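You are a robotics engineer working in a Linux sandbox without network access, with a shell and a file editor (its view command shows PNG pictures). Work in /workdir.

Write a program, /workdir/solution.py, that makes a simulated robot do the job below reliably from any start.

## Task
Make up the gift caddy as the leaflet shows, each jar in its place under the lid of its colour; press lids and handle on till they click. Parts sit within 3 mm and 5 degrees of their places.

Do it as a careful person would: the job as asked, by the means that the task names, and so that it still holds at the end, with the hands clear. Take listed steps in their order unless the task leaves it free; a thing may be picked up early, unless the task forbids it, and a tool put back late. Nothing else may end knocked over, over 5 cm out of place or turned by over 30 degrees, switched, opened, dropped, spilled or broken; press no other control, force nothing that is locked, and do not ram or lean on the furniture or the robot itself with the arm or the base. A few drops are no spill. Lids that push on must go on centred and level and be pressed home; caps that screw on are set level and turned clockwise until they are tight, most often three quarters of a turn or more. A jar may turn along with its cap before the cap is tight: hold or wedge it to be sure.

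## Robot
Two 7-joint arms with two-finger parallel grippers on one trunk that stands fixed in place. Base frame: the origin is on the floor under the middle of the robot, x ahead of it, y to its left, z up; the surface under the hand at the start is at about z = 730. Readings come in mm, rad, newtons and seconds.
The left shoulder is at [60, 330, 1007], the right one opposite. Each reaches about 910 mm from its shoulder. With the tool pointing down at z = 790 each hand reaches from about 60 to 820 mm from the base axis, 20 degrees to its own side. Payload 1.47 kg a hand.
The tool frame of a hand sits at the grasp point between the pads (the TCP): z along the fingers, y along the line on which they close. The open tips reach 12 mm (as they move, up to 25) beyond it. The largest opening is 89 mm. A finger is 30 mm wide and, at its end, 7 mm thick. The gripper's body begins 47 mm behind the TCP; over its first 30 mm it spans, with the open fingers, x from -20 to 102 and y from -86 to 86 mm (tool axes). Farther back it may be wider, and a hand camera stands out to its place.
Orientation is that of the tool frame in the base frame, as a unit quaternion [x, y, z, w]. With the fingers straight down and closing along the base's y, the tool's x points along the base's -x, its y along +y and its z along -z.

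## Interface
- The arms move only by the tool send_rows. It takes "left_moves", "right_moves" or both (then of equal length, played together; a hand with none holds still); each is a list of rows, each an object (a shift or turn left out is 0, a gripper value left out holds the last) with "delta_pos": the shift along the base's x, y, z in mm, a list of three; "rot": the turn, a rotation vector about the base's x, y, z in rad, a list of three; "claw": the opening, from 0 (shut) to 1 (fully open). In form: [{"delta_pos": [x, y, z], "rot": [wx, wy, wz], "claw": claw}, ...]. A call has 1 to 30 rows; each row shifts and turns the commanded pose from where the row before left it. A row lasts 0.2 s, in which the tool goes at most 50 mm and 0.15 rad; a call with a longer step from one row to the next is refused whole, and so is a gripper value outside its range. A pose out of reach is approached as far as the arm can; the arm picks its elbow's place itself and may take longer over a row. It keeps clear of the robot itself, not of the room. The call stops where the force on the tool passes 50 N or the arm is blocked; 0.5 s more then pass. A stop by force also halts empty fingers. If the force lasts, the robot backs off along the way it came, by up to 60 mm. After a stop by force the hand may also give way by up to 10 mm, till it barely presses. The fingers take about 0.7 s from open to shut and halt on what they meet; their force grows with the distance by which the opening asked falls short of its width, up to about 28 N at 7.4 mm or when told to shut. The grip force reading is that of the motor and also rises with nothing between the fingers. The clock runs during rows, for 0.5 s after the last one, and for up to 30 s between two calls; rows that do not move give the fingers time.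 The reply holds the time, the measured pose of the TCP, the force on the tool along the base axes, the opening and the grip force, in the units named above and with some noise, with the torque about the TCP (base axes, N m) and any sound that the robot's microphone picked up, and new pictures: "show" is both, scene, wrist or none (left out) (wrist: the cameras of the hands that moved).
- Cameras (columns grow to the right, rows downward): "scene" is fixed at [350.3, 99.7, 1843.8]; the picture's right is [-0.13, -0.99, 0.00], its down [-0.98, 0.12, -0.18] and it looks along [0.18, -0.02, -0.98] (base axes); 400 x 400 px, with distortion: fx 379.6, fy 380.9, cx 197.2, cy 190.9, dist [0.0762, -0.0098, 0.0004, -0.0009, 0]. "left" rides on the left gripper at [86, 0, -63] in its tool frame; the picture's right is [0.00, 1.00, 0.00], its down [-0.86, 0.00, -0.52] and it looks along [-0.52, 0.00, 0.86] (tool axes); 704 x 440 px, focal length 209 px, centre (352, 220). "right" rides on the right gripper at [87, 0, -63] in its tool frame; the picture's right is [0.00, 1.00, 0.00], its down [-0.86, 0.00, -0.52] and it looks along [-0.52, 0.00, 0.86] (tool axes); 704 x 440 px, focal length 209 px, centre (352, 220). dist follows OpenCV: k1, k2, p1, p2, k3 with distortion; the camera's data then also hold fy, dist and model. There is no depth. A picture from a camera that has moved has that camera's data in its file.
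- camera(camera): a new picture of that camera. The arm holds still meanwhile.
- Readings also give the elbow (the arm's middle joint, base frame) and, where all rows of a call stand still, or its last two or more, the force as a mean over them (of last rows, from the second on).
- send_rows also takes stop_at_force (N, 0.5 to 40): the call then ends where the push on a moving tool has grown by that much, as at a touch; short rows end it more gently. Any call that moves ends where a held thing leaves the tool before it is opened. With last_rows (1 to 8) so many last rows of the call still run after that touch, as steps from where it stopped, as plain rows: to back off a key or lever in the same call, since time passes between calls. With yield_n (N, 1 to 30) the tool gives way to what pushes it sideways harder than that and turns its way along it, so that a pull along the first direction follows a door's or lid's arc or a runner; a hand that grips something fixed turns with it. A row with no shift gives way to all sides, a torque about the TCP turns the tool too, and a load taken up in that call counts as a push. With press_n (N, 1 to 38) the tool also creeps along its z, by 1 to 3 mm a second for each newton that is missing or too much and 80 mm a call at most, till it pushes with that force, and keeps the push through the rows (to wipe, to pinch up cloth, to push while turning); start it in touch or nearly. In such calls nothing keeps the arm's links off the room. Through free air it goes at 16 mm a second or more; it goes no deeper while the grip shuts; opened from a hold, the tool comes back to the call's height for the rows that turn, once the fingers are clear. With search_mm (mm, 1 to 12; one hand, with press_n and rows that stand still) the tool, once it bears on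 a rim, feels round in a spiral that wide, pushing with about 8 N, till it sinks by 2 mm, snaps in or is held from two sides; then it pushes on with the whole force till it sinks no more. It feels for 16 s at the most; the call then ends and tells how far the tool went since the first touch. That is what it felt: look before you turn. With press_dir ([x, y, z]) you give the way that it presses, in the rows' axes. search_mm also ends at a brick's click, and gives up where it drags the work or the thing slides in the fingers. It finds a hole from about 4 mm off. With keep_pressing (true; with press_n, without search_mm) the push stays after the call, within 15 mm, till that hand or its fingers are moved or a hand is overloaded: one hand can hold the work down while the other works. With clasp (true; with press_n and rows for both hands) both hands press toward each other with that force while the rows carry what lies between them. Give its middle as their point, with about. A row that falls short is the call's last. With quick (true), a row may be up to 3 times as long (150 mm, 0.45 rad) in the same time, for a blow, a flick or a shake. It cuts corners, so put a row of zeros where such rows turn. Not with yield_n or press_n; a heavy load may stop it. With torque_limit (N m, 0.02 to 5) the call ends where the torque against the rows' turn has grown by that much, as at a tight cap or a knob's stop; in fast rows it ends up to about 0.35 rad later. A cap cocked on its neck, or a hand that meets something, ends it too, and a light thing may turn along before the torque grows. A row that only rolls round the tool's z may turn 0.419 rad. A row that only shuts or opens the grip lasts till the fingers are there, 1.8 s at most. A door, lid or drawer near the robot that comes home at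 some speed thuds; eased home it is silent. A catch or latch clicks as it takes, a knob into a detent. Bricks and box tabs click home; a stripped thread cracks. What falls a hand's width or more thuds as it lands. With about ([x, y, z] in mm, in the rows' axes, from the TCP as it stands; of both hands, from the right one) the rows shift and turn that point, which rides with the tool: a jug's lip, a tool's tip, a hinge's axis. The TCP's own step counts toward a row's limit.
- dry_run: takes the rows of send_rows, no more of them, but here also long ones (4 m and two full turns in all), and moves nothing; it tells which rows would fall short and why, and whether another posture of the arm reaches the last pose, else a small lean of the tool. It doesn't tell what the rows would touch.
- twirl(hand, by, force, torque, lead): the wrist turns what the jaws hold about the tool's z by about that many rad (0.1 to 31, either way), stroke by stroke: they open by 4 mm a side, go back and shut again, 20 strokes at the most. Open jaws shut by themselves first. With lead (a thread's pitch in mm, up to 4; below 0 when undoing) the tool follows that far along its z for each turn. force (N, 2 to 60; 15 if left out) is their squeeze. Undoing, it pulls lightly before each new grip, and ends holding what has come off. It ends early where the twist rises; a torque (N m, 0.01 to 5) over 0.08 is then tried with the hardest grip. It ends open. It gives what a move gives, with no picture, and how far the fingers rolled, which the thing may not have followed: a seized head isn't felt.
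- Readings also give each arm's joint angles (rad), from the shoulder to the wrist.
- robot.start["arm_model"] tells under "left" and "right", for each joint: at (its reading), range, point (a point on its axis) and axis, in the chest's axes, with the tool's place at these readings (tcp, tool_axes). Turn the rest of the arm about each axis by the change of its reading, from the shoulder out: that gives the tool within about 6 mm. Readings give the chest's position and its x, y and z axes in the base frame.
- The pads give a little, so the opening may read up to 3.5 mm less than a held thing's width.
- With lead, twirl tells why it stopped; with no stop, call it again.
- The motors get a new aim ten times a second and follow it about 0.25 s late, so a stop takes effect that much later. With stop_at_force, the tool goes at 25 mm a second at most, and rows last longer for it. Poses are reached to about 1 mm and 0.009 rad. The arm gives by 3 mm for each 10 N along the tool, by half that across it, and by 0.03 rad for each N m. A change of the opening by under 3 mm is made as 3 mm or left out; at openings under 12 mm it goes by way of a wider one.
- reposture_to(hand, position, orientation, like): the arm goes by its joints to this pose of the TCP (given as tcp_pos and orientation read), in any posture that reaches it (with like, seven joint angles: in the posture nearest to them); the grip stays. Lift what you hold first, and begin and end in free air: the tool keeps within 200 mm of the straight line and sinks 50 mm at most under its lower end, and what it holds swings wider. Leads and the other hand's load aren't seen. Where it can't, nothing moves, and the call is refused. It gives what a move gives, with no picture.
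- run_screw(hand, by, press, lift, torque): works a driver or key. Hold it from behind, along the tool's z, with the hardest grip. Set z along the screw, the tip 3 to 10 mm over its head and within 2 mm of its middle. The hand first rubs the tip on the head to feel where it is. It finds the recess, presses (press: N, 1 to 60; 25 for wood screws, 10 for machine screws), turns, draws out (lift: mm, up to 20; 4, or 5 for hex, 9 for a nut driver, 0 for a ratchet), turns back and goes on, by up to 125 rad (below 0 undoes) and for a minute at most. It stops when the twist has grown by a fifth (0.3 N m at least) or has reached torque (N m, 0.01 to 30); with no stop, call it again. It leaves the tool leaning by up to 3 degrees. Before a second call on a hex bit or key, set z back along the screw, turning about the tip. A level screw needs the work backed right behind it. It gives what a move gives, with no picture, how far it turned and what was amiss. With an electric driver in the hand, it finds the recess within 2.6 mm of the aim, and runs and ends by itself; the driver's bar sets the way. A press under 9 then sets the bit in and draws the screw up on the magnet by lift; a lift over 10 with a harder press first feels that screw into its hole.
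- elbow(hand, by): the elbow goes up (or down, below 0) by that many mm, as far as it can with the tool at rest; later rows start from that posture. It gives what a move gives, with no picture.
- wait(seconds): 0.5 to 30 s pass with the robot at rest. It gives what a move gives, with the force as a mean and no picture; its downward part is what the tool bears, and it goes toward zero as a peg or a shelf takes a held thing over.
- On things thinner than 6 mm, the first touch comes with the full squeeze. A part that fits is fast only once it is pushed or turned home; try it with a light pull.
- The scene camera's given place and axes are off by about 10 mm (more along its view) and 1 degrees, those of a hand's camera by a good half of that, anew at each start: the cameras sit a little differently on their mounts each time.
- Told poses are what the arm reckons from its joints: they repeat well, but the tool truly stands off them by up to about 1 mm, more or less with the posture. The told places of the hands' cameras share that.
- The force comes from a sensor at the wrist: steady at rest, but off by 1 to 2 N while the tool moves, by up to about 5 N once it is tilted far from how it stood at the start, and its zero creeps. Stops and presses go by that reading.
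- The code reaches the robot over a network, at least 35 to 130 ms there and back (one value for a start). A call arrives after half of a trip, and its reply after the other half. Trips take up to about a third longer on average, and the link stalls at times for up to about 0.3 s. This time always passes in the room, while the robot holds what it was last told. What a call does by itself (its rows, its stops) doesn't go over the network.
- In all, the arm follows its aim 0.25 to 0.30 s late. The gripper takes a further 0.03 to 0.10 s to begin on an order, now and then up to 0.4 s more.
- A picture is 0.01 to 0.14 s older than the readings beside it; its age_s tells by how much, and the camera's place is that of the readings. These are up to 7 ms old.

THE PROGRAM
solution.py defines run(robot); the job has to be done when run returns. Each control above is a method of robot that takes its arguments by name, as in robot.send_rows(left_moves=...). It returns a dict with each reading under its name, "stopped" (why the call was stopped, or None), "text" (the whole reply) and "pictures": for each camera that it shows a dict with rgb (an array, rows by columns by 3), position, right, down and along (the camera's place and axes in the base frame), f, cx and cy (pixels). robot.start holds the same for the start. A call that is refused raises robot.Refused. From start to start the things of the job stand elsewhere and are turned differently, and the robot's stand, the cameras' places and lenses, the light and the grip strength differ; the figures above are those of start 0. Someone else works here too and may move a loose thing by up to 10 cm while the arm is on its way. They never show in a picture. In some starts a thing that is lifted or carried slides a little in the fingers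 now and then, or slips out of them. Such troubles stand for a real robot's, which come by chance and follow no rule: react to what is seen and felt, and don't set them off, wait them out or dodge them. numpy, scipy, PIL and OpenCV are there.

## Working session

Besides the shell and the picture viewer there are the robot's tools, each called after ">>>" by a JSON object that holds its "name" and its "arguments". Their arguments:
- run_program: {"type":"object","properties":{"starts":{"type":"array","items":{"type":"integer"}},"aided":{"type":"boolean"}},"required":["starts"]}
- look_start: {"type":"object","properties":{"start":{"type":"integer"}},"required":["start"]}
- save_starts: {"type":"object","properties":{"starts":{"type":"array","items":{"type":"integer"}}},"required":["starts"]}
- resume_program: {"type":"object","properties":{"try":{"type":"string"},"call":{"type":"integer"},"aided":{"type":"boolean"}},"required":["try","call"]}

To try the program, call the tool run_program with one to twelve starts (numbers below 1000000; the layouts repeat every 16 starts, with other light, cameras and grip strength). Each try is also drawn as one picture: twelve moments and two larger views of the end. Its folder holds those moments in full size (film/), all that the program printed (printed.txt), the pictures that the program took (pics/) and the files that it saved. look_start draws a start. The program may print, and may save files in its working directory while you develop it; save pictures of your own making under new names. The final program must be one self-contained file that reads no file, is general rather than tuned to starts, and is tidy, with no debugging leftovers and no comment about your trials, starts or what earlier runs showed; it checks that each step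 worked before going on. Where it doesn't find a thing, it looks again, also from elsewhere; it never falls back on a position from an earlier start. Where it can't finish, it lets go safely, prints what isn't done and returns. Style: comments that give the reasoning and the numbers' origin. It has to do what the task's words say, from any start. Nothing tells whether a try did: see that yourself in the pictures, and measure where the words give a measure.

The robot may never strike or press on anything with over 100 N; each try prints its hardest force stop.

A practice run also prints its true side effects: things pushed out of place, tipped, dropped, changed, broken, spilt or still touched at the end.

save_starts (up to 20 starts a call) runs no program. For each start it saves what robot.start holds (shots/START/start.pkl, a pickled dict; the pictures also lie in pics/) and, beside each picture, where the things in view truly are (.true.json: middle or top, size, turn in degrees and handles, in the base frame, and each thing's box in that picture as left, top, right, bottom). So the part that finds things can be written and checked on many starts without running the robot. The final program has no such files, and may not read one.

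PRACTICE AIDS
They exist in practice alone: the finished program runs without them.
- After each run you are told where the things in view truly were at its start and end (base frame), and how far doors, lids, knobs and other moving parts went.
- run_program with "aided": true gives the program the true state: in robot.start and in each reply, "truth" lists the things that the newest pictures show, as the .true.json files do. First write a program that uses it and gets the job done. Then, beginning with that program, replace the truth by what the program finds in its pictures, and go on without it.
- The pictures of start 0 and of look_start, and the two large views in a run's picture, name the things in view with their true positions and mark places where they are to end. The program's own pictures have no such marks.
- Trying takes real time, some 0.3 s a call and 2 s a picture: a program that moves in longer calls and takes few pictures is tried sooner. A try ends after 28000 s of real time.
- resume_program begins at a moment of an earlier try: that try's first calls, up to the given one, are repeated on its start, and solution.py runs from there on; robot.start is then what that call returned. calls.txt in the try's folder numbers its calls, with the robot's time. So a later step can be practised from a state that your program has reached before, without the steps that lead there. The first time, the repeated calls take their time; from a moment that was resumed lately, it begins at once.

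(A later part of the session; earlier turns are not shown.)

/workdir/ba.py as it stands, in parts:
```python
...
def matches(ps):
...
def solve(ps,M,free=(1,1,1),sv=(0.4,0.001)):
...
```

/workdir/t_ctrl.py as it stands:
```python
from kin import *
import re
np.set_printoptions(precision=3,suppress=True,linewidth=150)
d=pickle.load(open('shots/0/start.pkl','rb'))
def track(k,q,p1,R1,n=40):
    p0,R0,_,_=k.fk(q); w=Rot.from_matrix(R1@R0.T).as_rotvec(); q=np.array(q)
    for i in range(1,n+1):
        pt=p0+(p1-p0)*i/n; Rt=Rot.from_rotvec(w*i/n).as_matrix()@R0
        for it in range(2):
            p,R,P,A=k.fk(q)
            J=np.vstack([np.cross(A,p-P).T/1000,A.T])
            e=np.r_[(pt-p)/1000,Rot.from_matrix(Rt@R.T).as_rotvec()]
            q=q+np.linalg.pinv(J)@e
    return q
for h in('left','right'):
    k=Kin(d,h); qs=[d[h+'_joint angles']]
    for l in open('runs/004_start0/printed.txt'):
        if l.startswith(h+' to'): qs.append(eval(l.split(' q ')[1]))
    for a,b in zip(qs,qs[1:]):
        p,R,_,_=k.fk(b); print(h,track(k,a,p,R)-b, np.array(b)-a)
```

```bash
mkdir -p /workdir/src /workdir/old && cd /workdir && mv t_ctrl.py am.py base.py old/ 2>/dev/null; cat > src/10_geometry.py <<'E'
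import itertools

import cv2
import numpy as np
from scipy.optimize import least_squares
from scipy.spatial.transform import Rotation

X, Y, UP = np.eye(3)


# ---------------------------------------------------------------- poses (4 x 4, mm and degrees)

def pose(place=(0, 0, 0), axes=np.eye(3)):
    T = np.eye(4)
    T[:3, :3], T[:3, 3] = axes, place
    return T


def spin(axis, degrees):
    return Rotation.from_rotvec(np.radians(degrees) * np.asarray(axis, float)).as_matrix()


def standing(x, y, z, yaw=0.0):
    return pose((x, y, z), spin(UP, yaw))


def shifted(T, by):
    return pose(T[:3, 3] + by, T[:3, :3])


def inverse(T):
    return pose(-T[:3, 3] @ T[:3, :3], T[:3, :3].T)


def carry(T, points):
    return np.asarray(points, float) @ T[:3, :3].T + T[:3, 3]


def turn_between(A, B):
    """The rotation vector (base axes, rad) that takes A's axes to B's."""
    return Rotation.from_matrix(B[:3, :3] @ A[:3, :3].T).as_rotvec()


def between(A, B, share):
    turn = Rotation.from_rotvec(share * turn_between(A, B)).as_matrix()
    return pose(A[:3, 3] + share * (B[:3, 3] - A[:3, 3]), turn @ A[:3, :3])


def yaw_of(T):
    return np.degrees(np.arctan2(T[1, 0], T[0, 0]))


def wrapped(degrees):
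    return (degrees + 180) % 360 - 180


def unit(v):
    return v / (np.linalg.norm(v, axis=-1, keepdims=True) + 1e-12)


def tool_axes(yaw, tilt, roll=0):
    """Fingers down with the camera toward yaw; tilt leans the tips that way, roll sideways."""
    return spin(UP, yaw) @ spin(Y, -tilt) @ spin(X, 180 + roll)
E
cat > dev_log.py <<'E'


# ---- DEV ONLY: log every call
import pickle as _pk, time as _tm
class _Logged:
    def __init__(s, robot):
        s._r = robot; s.Refused = robot.Refused; s.start = robot.start; s._f = open('log.pkl', 'wb'); s._put('start', {}, robot.start)
    def _put(s, name, kw, r):
        if isinstance(r, dict) and r.get('pictures'):
            r = dict(r, pictures={k: dict(v, rgb=cv2.imencode('.png', v['rgb'])[1]) for k, v in r['pictures'].items()})
        _pk.dump((name, kw, r), s._f); s._f.flush()
    def __getattr__(s, name):
        f = getattr(s._r, name)
        def call(**kw):
            try: r = f(**kw)
            except s.Refused as e:
                s._put(name, kw, 'REFUSED ' + str(e)); print('   REFUSED', name, str(e)[:200]); raise
            s._put(name, kw, r)
            if isinstance(r, dict) and r.get('stopped') and 'changed by' not in r['stopped']: print('   [stop]', r.get('t'), r['stopped'][:150])
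            if isinstance(r, dict) and r.get('heard') not in (None, 'snap'): print('   [heard]', r.get('t'), r['heard'])
            return r
        return call
_run = run
def run(robot):
    np.set_printoptions(precision=2, suppress=True, linewidth=170)
    t = _tm.process_time()
    _run(_Logged(robot))
    print('cpu', round(_tm.process_time() - t))
E
cat > logs.py <<'E'
import pickle,cv2,glob,numpy as np
def load(run):
    d=sorted(glob.glob(f'runs/{run}*'))[-1] if '/' not in run else run
    f=open(d+'/log.pkl','rb'); out=[]
    while True:
        try: n,kw,r=pickle.load(f)
        except (EOFError,pickle.UnpicklingError): break
        if isinstance(r,dict) and r.get('pictures'):
            for v in r['pictures'].values(): v['rgb']=cv2.imdecode(v['rgb'],1)
        out.append((n,kw,r))
    return out
class Refused(Exception): pass
class End(BaseException): pass
class Replay:
    Refused=Refused
    def __init__(s,run,strict=True):
        s.log=load(run); s.start=s.log[0][2]; s.i=0; s.strict=strict
    def __getattr__(s,name):
        def call(**kw):
            s.i+=1
            if s.i>=len(s.log): raise End('log ended')
            n,k,r=s.log[s.i]
            if n!=name: raise End(f'call {s.i}: log has {n}, program called {name}')
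            if isinstance(r,str): raise Refused(r)
            return r
        return call
E
cat > src/20_kinematics.py <<'E'


# ---------------------------------------------------------------- arm kinematics

class Linkage:
    """The joints of one arm, from the model that the robot tells at the start."""

    def __init__(self, start, side):
        model = start["arm_model"][side]
        chest = pose(start["chest position"], np.array(start["chest axes"]).T)
        self.zero, self.limits = np.array(model["at"]), np.array(model["range"])
        self.points = carry(chest, model["point"])
        self.axes = unit(np.array(model["axis"]) @ chest[:3, :3].T)
        self.tool = chest @ pose(model["tcp"], np.array(model["tool_axes"]).T)
        self.shoulder = self.points[0]
        # The wrist joint sits behind the TCP and to one side of the tool's axis.
        wrist = carry(inverse(self.tool), self.points[5])
        self.wrist_back, self.wrist_aside = -wrist[2], np.hypot(wrist[0], wrist[1])
        # The left elbow's housing stands out toward the wall, so that elbow leans inward.
        self.lean = 18.0 if side == "left" else 0.0

    def forward(self, q):
        """The tool's pose, and a point and the direction of each joint's axis."""
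        turns = Rotation.from_rotvec(self.axes * (q - self.zero)[:, None]).as_matrix()
        R, t = np.eye(3), np.zeros(3)
        points, axes = np.empty((7, 3)), np.empty((7, 3))
        for i, turn in enumerate(turns):
            points[i], axes[i] = R @ self.points[i] + t, R @ self.axes[i]
            R = R @ turn
            t = points[i] - R @ self.points[i]
        return pose(t, R) @ self.tool, points, axes

    def stretch(self, T):
        """The least distance from shoulder to wrist joint with which the tool takes this pose."""
        out = T[:3, 3] - self.wrist_back * T[:3, 2] - self.shoulder
        along = out @ T[:3, 2]
        return np.hypot(along, np.linalg.norm(out - along * T[:3, 2]) - self.wrist_aside)

    def follow(self, q, goal, elbow_normal=None):
        """Joints for goal by least joint motion from q, as the robot follows rows; None if there
        are none. With elbow_normal the elbow is also brought into the plane across that."""
        for _ in range(40):
            T, points, axes = self.forward(q)
            # Lengths in metres, so that they weigh about as much as the angles.
            J = np.vstack([np.cross(axes, T[:3, 3] - points).T / 1000, axes.T])
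            miss = np.r_[(goal[:3, 3] - T[:3, 3]) / 1000, turn_between(T, goal)]
            arrived = np.linalg.norm(miss) < 5e-4
            if elbow_normal is not None:
                swing = np.cross(axes, points[3] - points) @ elbow_normal * (np.arange(7) < 3)
                J = np.vstack([J, swing / 1000])
                miss = np.r_[miss, (self.shoulder - points[3]) @ elbow_normal / 1000]
            if arrived and np.linalg.norm(miss) < 2e-3:
                inside = (q > self.limits[:, 0] + 0.05) & (q < self.limits[:, 1] - 0.05)
                return q if inside.all() else None
            step = J.T @ np.linalg.solve(J @ J.T + 1e-5 * np.eye(len(J)), miss)
            q = q + step * min(1, 0.4 / np.abs(step).max())
        return None

    def posture(self, goal):
        """Joints for goal with the elbow up, or None."""
        out = goal[:3, 3] - self.wrist_back * goal[:3, 2] - self.shoulder
        bearing = np.degrees(np.arctan2(out[1], out[0]))
        roll = wrapped(np.degrees(np.arctan2(goal[0, 1], -goal[1, 1])) - bearing)
        sense = np.sign(self.axes[0, 2])
        guess = np.array([sense * np.radians(bearing), 0.4, 0, 1.8, 0, 1.0, -sense * np.radians(roll)])
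        return self.follow(guess, goal, spin(unit(out), self.lean) @ unit(np.cross(UP, out)))
E
cat > survey_tmp.py <<'E'

SURVEY=[((560,250,1090),0,30,0),((700,260,1060),0,48,0),((620,100,1070),-45,25,15),((520,120,1050),-90,10,0),((560,330,1050),55,15,-15),((450,200,1080),-20,50,-15),((600,60,1020),-10,5,0)]
def run(robot):
    L={h:Linkage(robot.start,h) for h in('left','right')}
    def go(h,T):
        q=L[h].posture(T)
        r=robot.reposture_to(hand=h,position=list(T[:3,3]),orientation=list(Rotation.from_matrix(T[:3,:3]).as_quat()),like=list(q))
        if np.abs(q-r[h+'_joint angles']).max()>0.1: print('posture differs',h,q,r[h+'_joint angles'])
    park={h:pose((400,s*280,1000),tool_axes(0,10)) for h,s in(('left',1),('right',-1))}
    go('right',park['right']); go('left',park['left'])
    for h,s in(('left',1),('right',-1)):
        for (x,y,z),yaw,tilt,roll in SURVEY:
            R=tool_axes(s*yaw,tilt,s*roll); go(h,pose(np.array([x,s*y,z])-R@[86,0,-64],R)); robot.camera(camera=h)
        go(h,park[h])
    robot.camera(camera='scene')
E
cat src/10_geometry.py src/20_kinematics.py survey_tmp.py dev_log.py > solution.py
python - <<'E'
import pickle,time
from solution import *
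np.set_printoptions(precision=2,suppress=True,linewidth=170)
d=pickle.load(open('shots/0/start.pkl','rb'))
for h,s in(('left',1),('right',-1)):
    L=Linkage(d,h); print(L.wrist_back,L.wrist_aside)
    Ts=[pose((400,s*280,1000),tool_axes(0,10))]
    for (x,y,z),yaw,tilt,roll in SURVEY:
        R=tool_axes(s*yaw,tilt,s*roll); Ts.append(pose(np.array([x,s*y,z])-R@[86,0,-64],R))
    Ts+=[pose((890,s*380,790),tool_axes(0,35)),pose((340,s*120,790),tool_axes(-45*s,15)),pose((340,s*330,790),tool_axes(0,22)),pose((750,0,810),tool_axes(-45*s,22))]
    for T in Ts:
        t=time.time();q=L.posture(T);t=time.time()-t
        print(T[:3,3],round(L.stretch(T)),q,None if q is None else L.forward(q)[1][[3,5]].round().tolist(),round(t,3))
E
```

```text
246.7662999986519 76.00935443866017
[ 400.  280. 1000.] 318 [ 2.79  0.66 -2.71  2.52  0.29  1.07 -0.1 ] [[-66.0, 261.0, 1267.0], [283.0, 272.0, 1230.0]] 0.003
[517.52 250.   991.57] 321 [ 2.62  0.44 -2.43  2.51  0.38  0.48 -0.08] [[-1.0, 256.0, 1289.0], [328.0, 244.0, 1167.0]] 0.002
[690.02 260.   953.27] 404 [ 0.88  0.37 -0.65  2.06  1.22 -0.05 -0.88] [[177.0, 239.0, 1265.0], [474.0, 201.0, 1082.0]] 0.001
[595.07 148.35 977.63] 409 [ 1.8   0.28 -1.5   2.17  0.45  0.48 -0.7 ] [[92.0, 237.0, 1288.0], [412.0, 175.0, 1158.0]] 0.001
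[520.   193.58 972.04] 444 [ 1.71  0.28 -1.6   2.02  0.5   1.16 -1.67] [[101.0, 244.0, 1289.0], [444.0, 229.0, 1216.0]] 0.001
[535.1  265.56 968.03] 363 [ 2.28  0.34 -2.15  2.35  0.29  0.64  0.88] [[47.0, 248.0, 1293.0], [376.0, 249.0, 1171.0]] 0.002
[436.89 187.14 974.38] 186 [ 2.83  0.74 -2.54  2.82  1.63  0.65 -1.42] [[-88.0, 251.0, 1253.0], [241.0, 249.0, 1131.0]] 0.002
[521.12  73.91 948.75] 468 [ 1.55  0.32 -1.13  1.93  0.31  1.01  0.12] [[110.0, 219.0, 1279.0], [427.0, 100.0, 1188.0]] 0.001
[890. 380. 790.] 631 [ 0.01  1.24 -0.15  0.87  0.33  0.45 -0.24] [[354.0, 334.0, 1054.0], [688.0, 362.0, 950.0]] 0.001
[340. 120. 790.] 213 [ 2.58  0.3  -1.75  2.79  1.13  0.3  -0.99] [[22.0, 245.0, 1290.0], [221.0, 149.0, 1018.0]] 0.002
[340. 330. 790.] 118 [ 2.55  0.42 -2.1   3.02  1.67  0.19 -1.16] [[5.0, 239.0, 1285.0], [219.0, 260.0, 1007.0]] 0.002
[750.   0. 810.] 607 [ 0.57  1.01 -0.25  1.1   0.5   0.73 -0.64] [[299.0, 194.0, 1120.0], [613.0, 73.0, 1016.0]] 0.001
246.8386400015454 75.98887529271954
[ 400. -280. 1000.] 318 [ 0.17 -0.6  -0.    2.53 -0.03  1.04  0.18] [[-60.0, -350.0, 1279.0], [283.0, -294.0, 1230.0]] 0.001
[ 517.52 -250.    991.57] 321 [ 0.21 -0.34 -0.02  2.51 -0.23  0.46  0.37] [[13.0, -341.0, 1301.0], [333.0, -278.0, 1170.0]] 0.001
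[ 690.02 -260.    953.27] 404 [ 0.28  0.27 -0.31  2.08 -1.11 -0.07  1.16] [[186.0, -310.0, 1276.0], [486.0, -330.0, 1096.0]] 0.002
[ 595.07 -148.35  977.63] 409 [ 0.52  0.02 -0.18  2.19 -0.12  0.44 -0.29] [[115.0, -310.0, 1299.0], [419.0, -204.0, 1158.0]] 0.001
[ 520.   -193.58  972.04] 444 [ 0.19  0.    0.03  2.04  0.19  1.07 -1.45] [[112.0, -319.0, 1300.0], [445.0, -246.0, 1213.0]] 0.001
[ 535.1  -265.56  968.03] 364 [ 0.17 -0.18 -0.    2.36 -0.2   0.63  1.23] [[58.0, -330.0, 1305.0], [379.0, -276.0, 1174.0]] 0.001
[ 436.89 -187.14  974.38] 186 [ 0.18 -0.6   0.21  2.82  1.52  0.34 -1.43] [[-64.0, -341.0, 1277.0], [242.0, -249.0, 1132.0]] 0.001
[521.12 -73.91 948.75] 468 [ 0.53  0.15 -0.01  1.94 -0.03  0.98  0.36] [[142.0, -283.0, 1289.0], [435.0, -116.0, 1188.0]] 0.001
[ 890. -380.  790.] 631 [-0.08  1.23  0.03  0.88  0.05  0.43 -0.11] [[353.0, -351.0, 1057.0], [686.0, -372.0, 949.0]] 0.001
[ 340. -120.  790.] 213 [ 0.72 -0.1  -0.05  2.89  0.24  0.1  -0.35] [[79.0, -317.0, 1304.0], [228.0, -196.0, 1010.0]] 0.001
[ 340. -330.  790.] 118 None None 0.001
[750.   0. 810.] 607 [ 0.39  0.99  0.04  1.12  0.16  0.68 -0.48] [[312.0, -223.0, 1124.0], [615.0, -85.0, 1014.0]] 0.001
```

```bash
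cd /workdir && python - <<'E'
s=open('src/20_kinematics.py').read()
s=s.replace('''        # The left elbow's housing stands out toward the wall, so that elbow leans inward.
        self.lean = 18.0 if side == "left" else 0.0
''','')
s=s.replace('''        return self.follow(guess, goal, spin(unit(out), self.lean) @ unit(np.cross(UP, out)))
''','''        # A wall runs along the table's left side: the elbow leans over to the right as far as it
        # takes to stay within the width of the shoulders.
        for lean in (0, 8, 16, 26, 38):
            q = self.follow(guess, goal, spin(unit(out), lean) @ unit(np.cross(UP, out)))
            if q is None or self.forward(q)[1][3, 1] < abs(self.shoulder[1]) - 5:
                break
        if q is not None and abs(q[2]) > np.pi / 2:
            # Half a turn of joints 1 and 3 with joint 2 mirrored is the same posture, off the limits.
            q[:3] = q[0] - np.pi * np.sign(q[0]), -q[1], q[2] - np.pi * np.sign(q[2])
        return q
''')
open('src/20_kinematics.py','w').write(s)
s=open('survey_tmp.py').read()
s=s.replace("((450,200,1080),-20,50,-15)","((480,200,1080),-20,38,-18)").replace("(400,s*280,1000)","(420,s*280,1000)")
open('survey_tmp.py','w').write(s)
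E
cat src/10_geometry.py src/20_kinematics.py survey_tmp.py dev_log.py > solution.py
python - <<'E'
import pickle,time
from solution import *
np.set_printoptions(precision=2,suppress=True,linewidth=170)
d=pickle.load(open('shots/0/start.pkl','rb'))
for h,s in(('left',1),):
    L=Linkage(d,h)
    Ts=[pose((420,s*280,1000),tool_axes(0,10))]
    for (x,y,z),yaw,tilt,roll in SURVEY:
        R=tool_axes(s*yaw,tilt,s*roll); Ts.append(pose(np.array([x,s*y,z])-R@[86,0,-64],R))
    Ts+=[pose((890,s*380,790),tool_axes(0,35)),pose((340,s*120,790),tool_axes(-45*s,15)),pose((340,s*330,790),tool_axes(-70,22)),pose((750,0,810),tool_axes(-45*s,22))]
    for T in Ts:
        t=time.time();q=L.posture(T);t=time.time()-t
        print(T[:3,3],round(L.stretch(T)),q,None if q is None else (L.forward(q)[1][[3,5]].round().tolist(),np.abs(L.forward(q)[0]-T).max().round(1)))
E
```

```text
[ 420.  280. 1000.] 332 [-0.11 -0.54  0.23  2.48  0.12  1.02  0.04] ([[-44.0, 306.0, 1285.0], [302.0, 283.0, 1230.0]], np.float64(0.0))
[517.52 250.   991.57] 321 [-0.16 -0.36  0.35  2.52  0.05  0.45  0.17] ([[6.0, 303.0, 1299.0], [329.0, 263.0, 1168.0]], np.float64(0.1))
[690.02 260.   953.27] 404 [ 0.28  0.27 -0.31  2.08 -1.12 -0.07  1.17] ([[186.0, 310.0, 1276.0], [487.0, 330.0, 1096.0]], np.float64(0.0))
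[595.07 148.35 977.63] 409 [ 0.52  0.02 -0.18  2.19 -0.12  0.44 -0.29] ([[115.0, 310.0, 1299.0], [419.0, 204.0, 1158.0]], np.float64(0.0))
[520.   193.58 972.04] 444 [ 0.19  0.    0.03  2.04  0.19  1.07 -1.45] ([[112.0, 319.0, 1300.0], [445.0, 246.0, 1213.0]], np.float64(0.1))
[535.1  265.56 968.03] 363 [-0.45 -0.22  0.6   2.36  0.02  0.61  1.08] ([[52.0, 294.0, 1302.0], [377.0, 264.0, 1172.0]], np.float64(0.1))
[444.77 191.78 979.09] 241 [-0.14 -0.57  0.35  2.7   1.12  0.65 -1.06] ([[-54.0, 296.0, 1280.0], [274.0, 268.0, 1157.0]], np.float64(0.0))
[521.12  73.91 948.75] 468 [ 0.53  0.15 -0.01  1.94 -0.03  0.97  0.36] ([[142.0, 283.0, 1289.0], [435.0, 116.0, 1188.0]], np.float64(0.1))
[890. 380. 790.] 631 [ 0.12  1.27 -0.38  0.84  0.66  0.5  -0.38] ([[355.0, 315.0, 1047.0], [690.0, 352.0, 952.0]], np.float64(0.2))
[340. 120. 790.] 213 [ 0.72 -0.1  -0.05  2.89  0.24  0.1  -0.35] ([[79.0, 317.0, 1304.0], [228.0, 196.0, 1010.0]], np.float64(0.0))
[340. 330. 790.] 187 [-0.21 -0.25  0.06  2.93  0.82  0.54 -2.11] ([[39.0, 323.0, 1304.0], [259.0, 361.0, 1033.0]], np.float64(0.0))
[750.   0. 810.] 607 [ 0.39  0.99  0.04  1.12  0.16  0.68 -0.48] ([[312.0, 223.0, 1124.0], [615.0, 85.0, 1014.0]], np.float64(0.2))
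```

>>> {"name": "run_program", "arguments": {"starts": [0,1,2], "aided": true}}

```text
start 0: the program ran to its end; ended at 48 s after 33 calls; force stops 0; side effects: none; picture: runs/010_start0/film.png
truly, at the start (base frame, mm): gift caddy middle [716.0, 80.0, 753.0], turned -90.0 degrees; long divider middle [590.0, 80.0, 754.0], turned -90.0 degrees; short divider middle [510.0, 80.0, 754.0], turned -90.0 degrees; short divider middle [550.0, 80.0, 754.0], turned -90.0 degrees; red cracker jar middle [742.0, 268.0, 765.0], turned 173.0 degrees; yellow cracker jar middle [538.0, 293.0, 765.0], turned -156.0 degrees; green cracker jar middle [659.0, 391.0, 765.0], turned 43.0 degrees; pink cracker jar middle [633.0, 262.0, 765.0], turned 178.0 degrees; blue cracker jar middle [431.0, 234.0, 765.0], turned -166.0 degrees; orange cracker jar middle [491.0, 425.0, 765.0], turned -156.0 degrees; gift card middle [810.0, 325.0, 768.0], turned -90.0 degrees; red jar lid middle [449.0, -240.0, 737.0], turned -152.0 degrees; yellow jar lid middle [844.0, -209.0, 737.0], turned 31.0 degrees; green jar lid middle [594.0, -104.0, 737.0], turned -96.0 degrees; pink jar lid middle [408.0, -28.0, 737.0], turned 45.0 degrees; blue jar lid middle [723.0, -121.0, 737.0], turned -73.0 degrees
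truly, at the end (base frame, mm): gift caddy middle [716.0, 80.0, 753.0], turned -90.0 degrees; long divider middle [590.0, 80.0, 754.0], turned -90.0 degrees; short divider middle [510.0, 80.0, 754.0], turned -90.0 degrees; short divider middle [550.0, 80.0, 754.0], turned -90.0 degrees; red cracker jar middle [742.0, 268.0, 765.0], turned 173.0 degrees; yellow cracker jar middle [538.0, 293.0, 765.0], turned -156.0 degrees; green cracker jar middle [659.0, 391.0, 765.0], turned 43.0 degrees; pink cracker jar middle [633.0, 262.0, 765.0], turned 178.0 degrees; blue cracker jar middle [431.0, 234.0, 765.0], turned -166.0 degrees; orange cracker jar middle [491.0, 425.0, 765.0], turned -156.0 degrees; gift card middle [810.0, 325.0, 768.0], turned -90.0 degrees; red jar lid middle [449.0, -240.0, 737.0], turned -152.0 degrees; yellow jar lid middle [844.0, -209.0, 737.0], turned 31.0 degrees; green jar lid middle [594.0, -104.0, 737.0], turned -96.0 degrees; pink jar lid middle [408.0, -28.0, 737.0], turned 45.0 degrees; blue jar lid middle [723.0, -121.0, 737.0], turned -73.0 degrees
posture differs left [ 0.19  0.    0.03  2.04  0.19  1.07 -1.45] [0.347, 0.002, -0.133, 2.04, 0.197, 1.068, -1.447]
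posture differs right [ 0.19  0.    0.03  2.04  0.19  1.07 -1.45] [0.342, 0.002, -0.127, 2.04, 0.195, 1.068, -1.447]
posture differs right [ 0.53  0.15 -0.01  1.94 -0.03  0.98  0.36] [0.424, 0.152, 0.098, 1.934, -0.052, 0.979, 0.372]
cpu 0

start 1: the program ran to its end; ended at 47 s after 33 calls; force stops 0; side effects: none; picture: runs/010_start1/film.png
truly, at the start (base frame, mm): gift caddy middle [732.0, 98.0, 753.0], turned -100.0 degrees; long divider middle [590.0, 80.0, 754.0], turned -90.0 degrees; short divider middle [510.0, 80.0, 754.0], turned -90.0 degrees; short divider middle [550.0, 80.0, 754.0], turned -90.0 degrees; red cracker jar middle [879.0, 427.0, 765.0], turned 43.0 degrees; yellow cracker jar middle [732.0, 437.0, 765.0], turned -165.0 degrees; green cracker jar middle [565.0, 259.0, 765.0], turned -34.0 degrees; pink cracker jar middle [427.0, 251.0, 765.0], turned 176.0 degrees; blue cracker jar middle [623.0, 368.0, 765.0], turned 138.0 degrees; orange cracker jar middle [523.0, 385.0, 765.0], turned -31.0 degrees; gift card middle [810.0, 325.0, 768.0], turned -90.0 degrees; red jar lid middle [464.0, -176.0, 737.0], turned -158.0 degrees; yellow jar lid middle [583.0, -216.0, 737.0], turned 41.0 degrees; green jar lid middle [423.0, 170.0, 737.0], turned -13.0 degrees; pink jar lid middle [442.0, 78.0, 737.0], turned -85.0 degrees; blue jar lid middle [622.0, -111.0, 737.0], turned 149.0 degrees
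truly, at the end (base frame, mm): gift caddy middle [732.0, 98.0, 753.0], turned -100.0 degrees; long divider middle [590.0, 80.0, 754.0], turned -90.0 degrees; short divider middle [510.0, 80.0, 754.0], turned -90.0 degrees; short divider middle [550.0, 80.0, 754.0], turned -90.0 degrees; red cracker jar middle [879.0, 427.0, 765.0], turned 43.0 degrees; green cracker jar middle [565.0, 259.0, 765.0], turned -34.0 degrees; pink cracker jar middle [427.0, 251.0, 765.0], turned 176.0 degrees; blue cracker jar middle [623.0, 368.0, 765.0], turned 138.0 degrees; orange cracker jar middle [523.0, 385.0, 765.0], turned -31.0 degrees; gift card middle [810.0, 325.0, 768.0], turned -90.0 degrees; red jar lid middle [464.0, -176.0, 737.0], turned -158.0 degrees; yellow jar lid middle [583.0, -216.0, 737.0], turned 41.0 degrees; green jar lid middle [423.0, 170.0, 737.0], turned -13.0 degrees; pink jar lid middle [442.0, 78.0, 737.0], turned -85.0 degrees; blue jar lid middle [622.0, -111.0, 737.0], turned 149.0 degrees; orange jar lid middle [491.0, -55.0, 737.0], turned -41.0 degrees
posture differs left [ 0.19  0.    0.03  2.04  0.19  1.07 -1.45] [0.347, 0.002, -0.133, 2.042, 0.195, 1.066, -1.447]
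posture differs right [ 0.18  0.    0.03  2.04  0.19  1.07 -1.45] [0.34, 0.002, -0.126, 2.04, 0.195, 1.07, -1.449]
cpu 0

start 2: the program ran to its end; ended at 48 s after 33 calls; force stops 0; side effects: none; picture: runs/010_start2/film.png
truly, at the start (base frame, mm): gift caddy middle [728.0, 65.0, 753.0], turned 77.0 degrees; long divider middle [590.0, 30.0, 754.0], turned -90.0 degrees; short divider middle [510.0, 30.0, 754.0], turned -90.0 degrees; short divider middle [550.0, 30.0, 754.0], turned -90.0 degrees; red cracker jar middle [443.0, 281.0, 765.0], turned 153.0 degrees; yellow cracker jar middle [681.0, 279.0, 765.0], turned 38.0 degrees; green cracker jar middle [388.0, 385.0, 765.0], turned 70.0 degrees; pink cracker jar middle [383.0, 114.0, 765.0], turned 168.0 degrees; blue cracker jar middle [567.0, 217.0, 765.0], turned 82.0 degrees; orange cracker jar middle [567.0, 388.0, 765.0], turned 28.0 degrees; gift card middle [810.0, 275.0, 768.0], turned -90.0 degrees; red jar lid middle [620.0, -411.0, 737.0], turned -90.0 degrees; yellow jar lid middle [348.0, -103.0, 737.0], turned -143.0 degrees; green jar lid middle [724.0, -396.0, 737.0], turned -96.0 degrees; pink jar lid middle [840.0, -275.0, 737.0], turned -7.0 degrees; blue jar lid middle [801.0, -164.0, 737.0], turned 121.0 degrees
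truly, at the end (base frame, mm): gift caddy middle [728.0, 65.0, 753.0], turned 77.0 degrees; long divider middle [590.0, 30.0, 754.0], turned -90.0 degrees; short divider middle [510.0, 30.0, 754.0], turned -90.0 degrees; short divider middle [550.0, 30.0, 754.0], turned -90.0 degrees; red cracker jar middle [443.0, 281.0, 765.0], turned 153.0 degrees; yellow cracker jar middle [681.0, 279.0, 765.0], turned 38.0 degrees; green cracker jar middle [388.0, 385.0, 765.0], turned 70.0 degrees; pink cracker jar middle [383.0, 114.0, 765.0], turned 168.0 degrees; blue cracker jar middle [567.0, 217.0, 765.0], turned 82.0 degrees; orange cracker jar middle [567.0, 388.0, 765.0], turned 28.0 degrees; gift card middle [810.0, 275.0, 768.0], turned -90.0 degrees; red jar lid middle [620.0, -411.0, 737.0], turned -90.0 degrees; yellow jar lid middle [348.0, -103.0, 737.0], turned -143.0 degrees; green jar lid middle [724.0, -396.0, 737.0], turned -96.0 degrees; pink jar lid middle [840.0, -275.0, 737.0], turned -7.0 degrees; blue jar lid middle [801.0, -164.0, 737.0], turned 121.0 degrees
posture differs left [ 0.52  0.02 -0.18  2.19 -0.12  0.44 -0.29] [0.398, 0.017, -0.061, 2.189, -0.136, 0.435, -0.279]
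posture differs left [ 0.2   0.    0.02  2.04  0.19  1.07 -1.45] [0.318, 0.0, -0.099, 2.042, 0.192, 1.068, -1.443]
posture differs right [ 0.19  0.    0.02  2.04  0.19  1.07 -1.45] [0.365, 0.0, -0.15, 2.04, 0.194, 1.07, -1.45]
posture differs right [ 0.53  0.15 -0.01  1.94 -0.03  0.98  0.36] [0.412, 0.148, 0.112, 1.937, -0.058, 0.974, 0.379]
cpu 0
```

```bash
cd /workdir && cat > t_cal.py <<'E'
import sys,time,logs,ba,numpy as np,cv2
from scipy.spatial.transform import Rotation as Rot
np.set_printoptions(precision=2,suppress=True,linewidth=170)
for run in sys.argv[1:]:
    L=logs.load(run)
    for h in('left','right'):
        ps=[];last=None
        for n,kw,r in L:
            if n=='camera' and kw['camera']==h:
                p=dict(r['pictures'][h]); p['position']=np.array(p['position']); p['tcp']=np.array(last[h+'_tcp_pos']); p['Rt']=Rot.from_quat(last[h+'_orientation']).as_matrix(); ps.append(p)
            elif n!='camera': last=r
        t=time.time(); M=ba.matches(ps); t1=time.time()-t
        m=np.mean([p['Rt'].T@(p['position']-p['tcp']) for p in ps],0)
        for mode in 'ab':
            qs=[dict(p,position=p['position'] if mode=='a' else p['tcp']+p['Rt']@m) for p in ps]
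            t=time.time();x,P,e,_=ba.solve(qs,M,(0,0,0),(0.6,0.002))
            v=x[10:].reshape(-1,6)
            print(run,h,mode,len(M),x[:3],np.degrees(x[3:6]),'in',round(np.mean(abs(e)<1),2),'med',round(np.median(abs(e)),3),'pv',v[:,:3].std(0),np.degrees(v[:,3:].std(0)),round(t1,1),round(time.time()-t,1))
E
python t_cal.py 010_start0 010_start1 010_start2
python - <<'E'
import logs,cv2,numpy as np
L=logs.load('010_start2'); ims=[r['pictures'][kw['camera']]['rgb'] for n,kw,r in L if n=='camera' and kw['camera']!='scene']
ims=[cv2.resize(i,None,fx=.55,fy=.55,interpolation=cv2.INTER_AREA) for i in ims]; ims+=[ims[0]*0]*2
cv2.imwrite('v/a.png',np.vstack([np.hstack(ims[i:i+4]) for i in range(0,16,4)])[...,::-1])
E
```

```text
010_start0 left a 466 [-0.58  3.13 -0.55] [ 0.38 -0.68 -0.19] in 0.81 med 0.155 pv [0.19 0.21 0.3 ] [0.05 0.03 0.03] 0.5 0.8
010_start0 left b 466 [-0.89  2.71  0.35] [ 0.37 -0.68 -0.21] in 0.81 med 0.155 pv [0.23 0.16 0.35] [0.05 0.04 0.04] 0.5 0.8
010_start0 right a 415 [-0.96  6.69 -7.85] [0.03 0.81 0.47] in 0.79 med 0.263 pv [0.14 0.18 0.33] [0.03 0.03 0.08] 0.6 0.9
010_start0 right b 415 [-1.36  6.69 -6.51] [0.05 0.8  0.49] in 0.79 med 0.271 pv [0.14 0.24 0.32] [0.03 0.03 0.07] 0.6 0.9
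010_start1 left a 654 [-0.34 -0.46 24.13] [0.19 0.22 0.42] in 0.81 med 0.209 pv [0.2  0.22 0.65] [0.03 0.06 0.04] 0.6 0.9
010_start1 left b 654 [-0.25 -0.81 24.6 ] [0.18 0.22 0.41] in 0.81 med 0.209 pv [0.26 0.23 0.65] [0.02 0.07 0.04] 0.6 0.9
010_start1 right a 362 [-0.29 -1.44  1.07] [-0.61  0.28 -0.5 ] in 0.76 med 0.295 pv [0.16 0.15 0.4 ] [0.05 0.06 0.05] 0.5 0.8
010_start1 right b 362 [-0.09 -2.22  2.37] [-0.6   0.29 -0.51] in 0.76 med 0.296 pv [0.12 0.18 0.34] [0.05 0.06 0.05] 0.5 0.7
010_start2 left a 446 [-1.55 -6.84 -9.2 ] [-0.44 -0.13 -0.34] in 0.84 med 0.163 pv [0.24 0.23 0.37] [0.05 0.06 0.05] 0.5 0.7
010_start2 left b 446 [-2.17 -6.71 -8.14] [-0.42 -0.09 -0.34] in 0.83 med 0.166 pv [0.21 0.2  0.36] [0.04 0.04 0.05] 0.5 0.7
010_start2 right a 450 [-2.35  0.5   0.71] [-0.4  -0.58 -0.33] in 0.8 med 0.241 pv [0.16 0.3  0.42] [0.05 0.05 0.04] 0.4 0.8
010_start2 right b 450 [-2.86  0.71  2.63] [-0.4  -0.56 -0.39] in 0.8 med 0.234 pv [0.21 0.34 0.47] [0.05 0.06 0.03] 0.4 0.8
```

View /workdir/v/a.png

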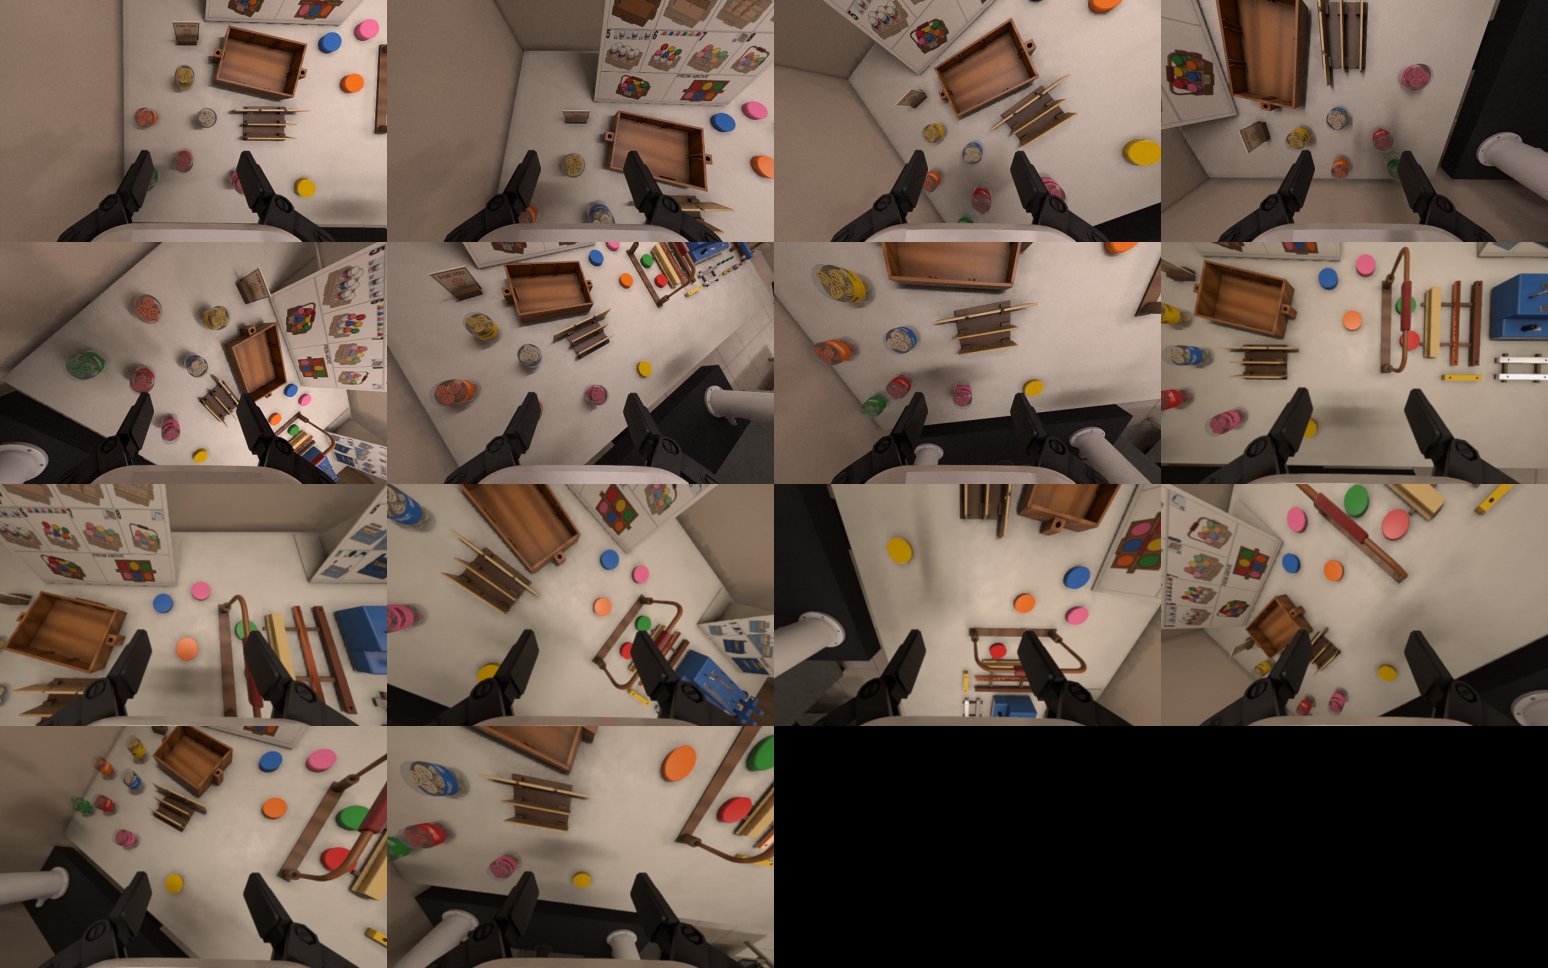

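```bash
cd /workdir && python - <<'E'
import logs,cv2,numpy as np
out=[]
for run,h in(('010_start0','left'),('010_start1','left'),('010_start2','right')):
    L=logs.load(run); ims=np.array([r['pictures'][h]['rgb'] for n,kw,r in L if n=='camera' and kw['camera']==h]).astype(float)
    print([r[h+'_opening'] for n,kw,r in L if n!='camera'])
    m=np.median(ims,0)[240:440,150:550]
    out.append(cv2.resize((255*(m/255)**0.6).astype(np.uint8),None,fx=3,fy=3,interpolation=cv2.INTER_CUBIC))
cv2.imwrite('v/a.png',np.vstack(out)[...,::-1])
E
```

```text
[88.8, 88.8, 88.8, 88.8, 88.8, 88.8, 88.8, 88.8, 88.8, 88.8, 88.8, 88.8, 88.8, 88.8, 88.8, 88.8, 88.8, 88.8, 88.8]
[88.8, 88.8, 88.8, 88.8, 88.8, 88.8, 88.8, 88.8, 88.8, 88.8, 88.8, 88.8, 88.8, 88.8, 88.8, 88.8, 88.8, 88.8, 88.8]
[88.8, 88.8, 88.8, 88.8, 88.8, 88.8, 88.8, 88.8, 88.8, 88.8, 88.8, 88.8, 88.8, 88.8, 88.8, 88.8, 88.8, 88.8, 88.8]
```

View /workdir/v/a.png

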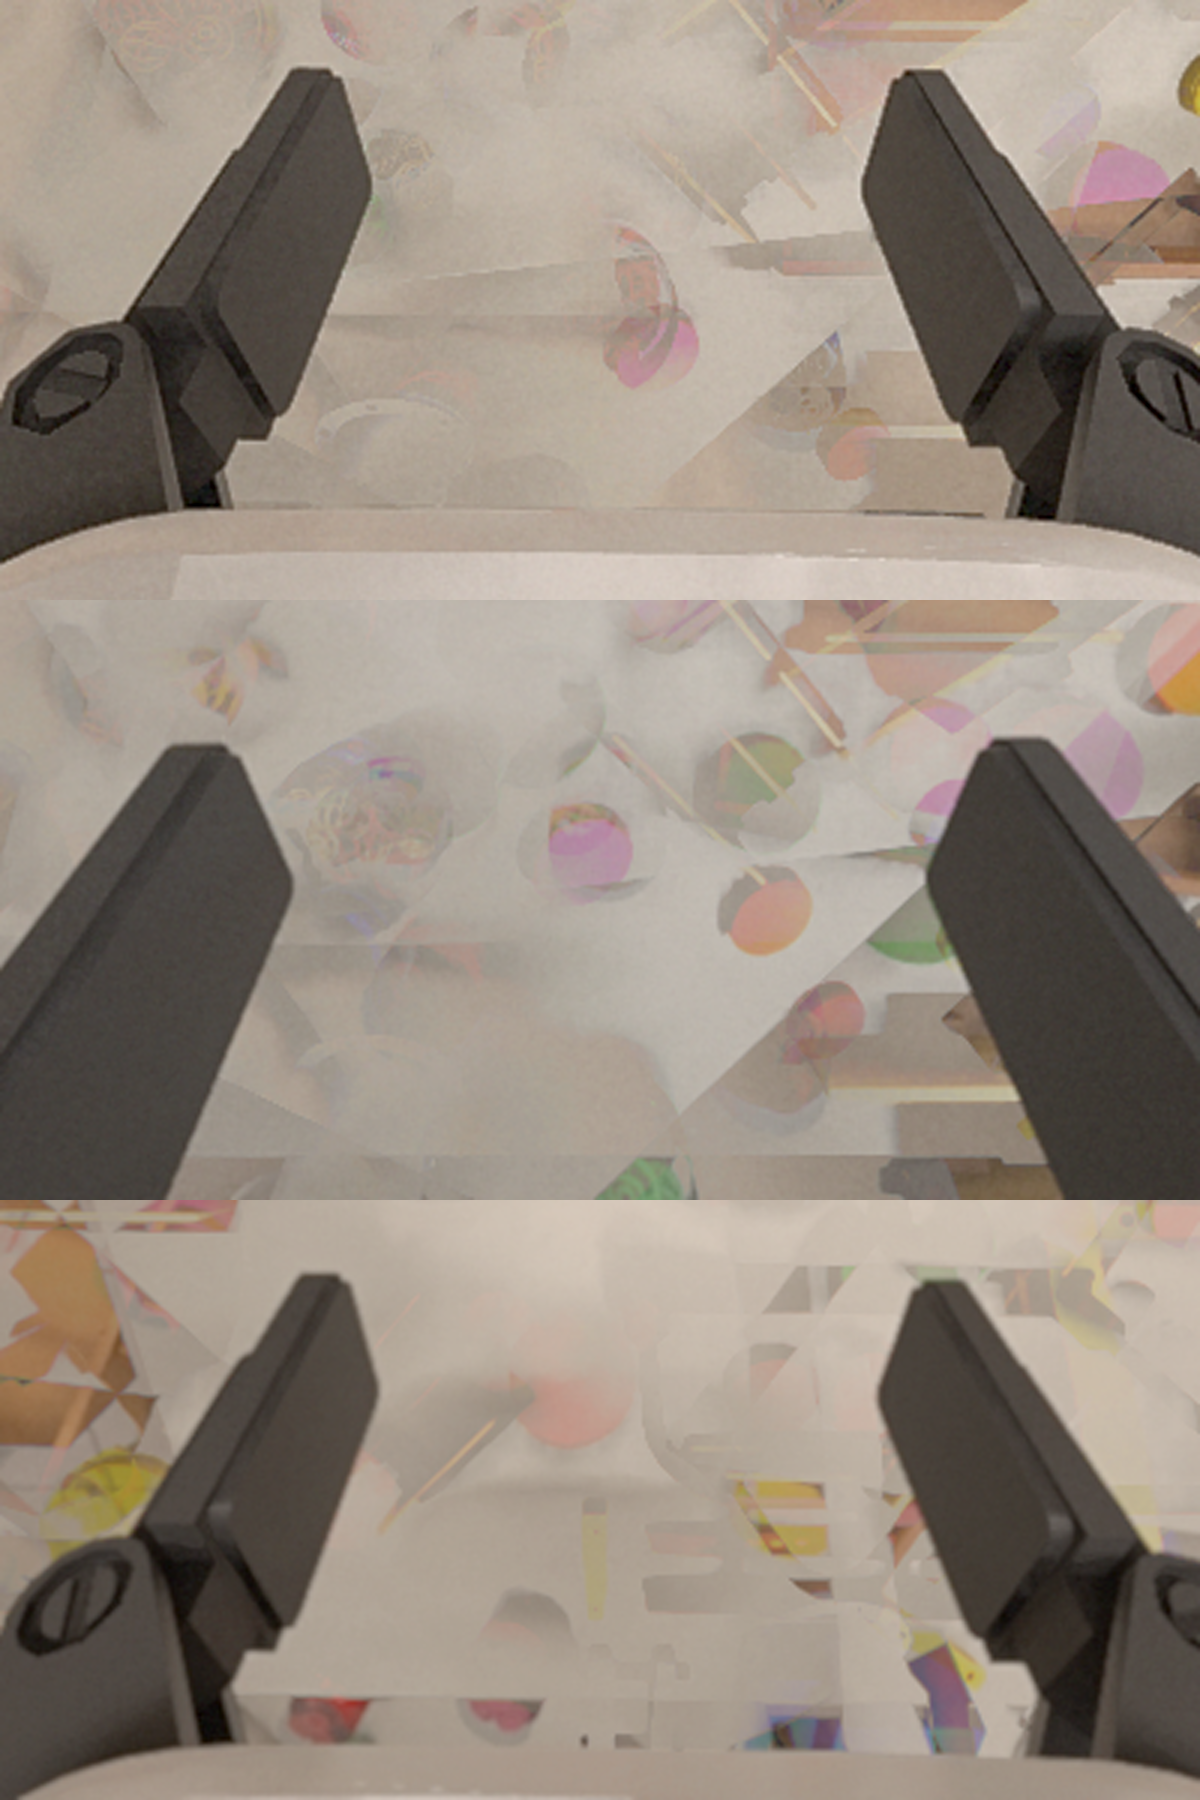

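```bash
cd /workdir && sed -i "/posture differs/d" survey_tmp.py && cat src/10_geometry.py src/20_kinematics.py survey_tmp.py dev_log.py > solution.py
```

```text
(no output)
```

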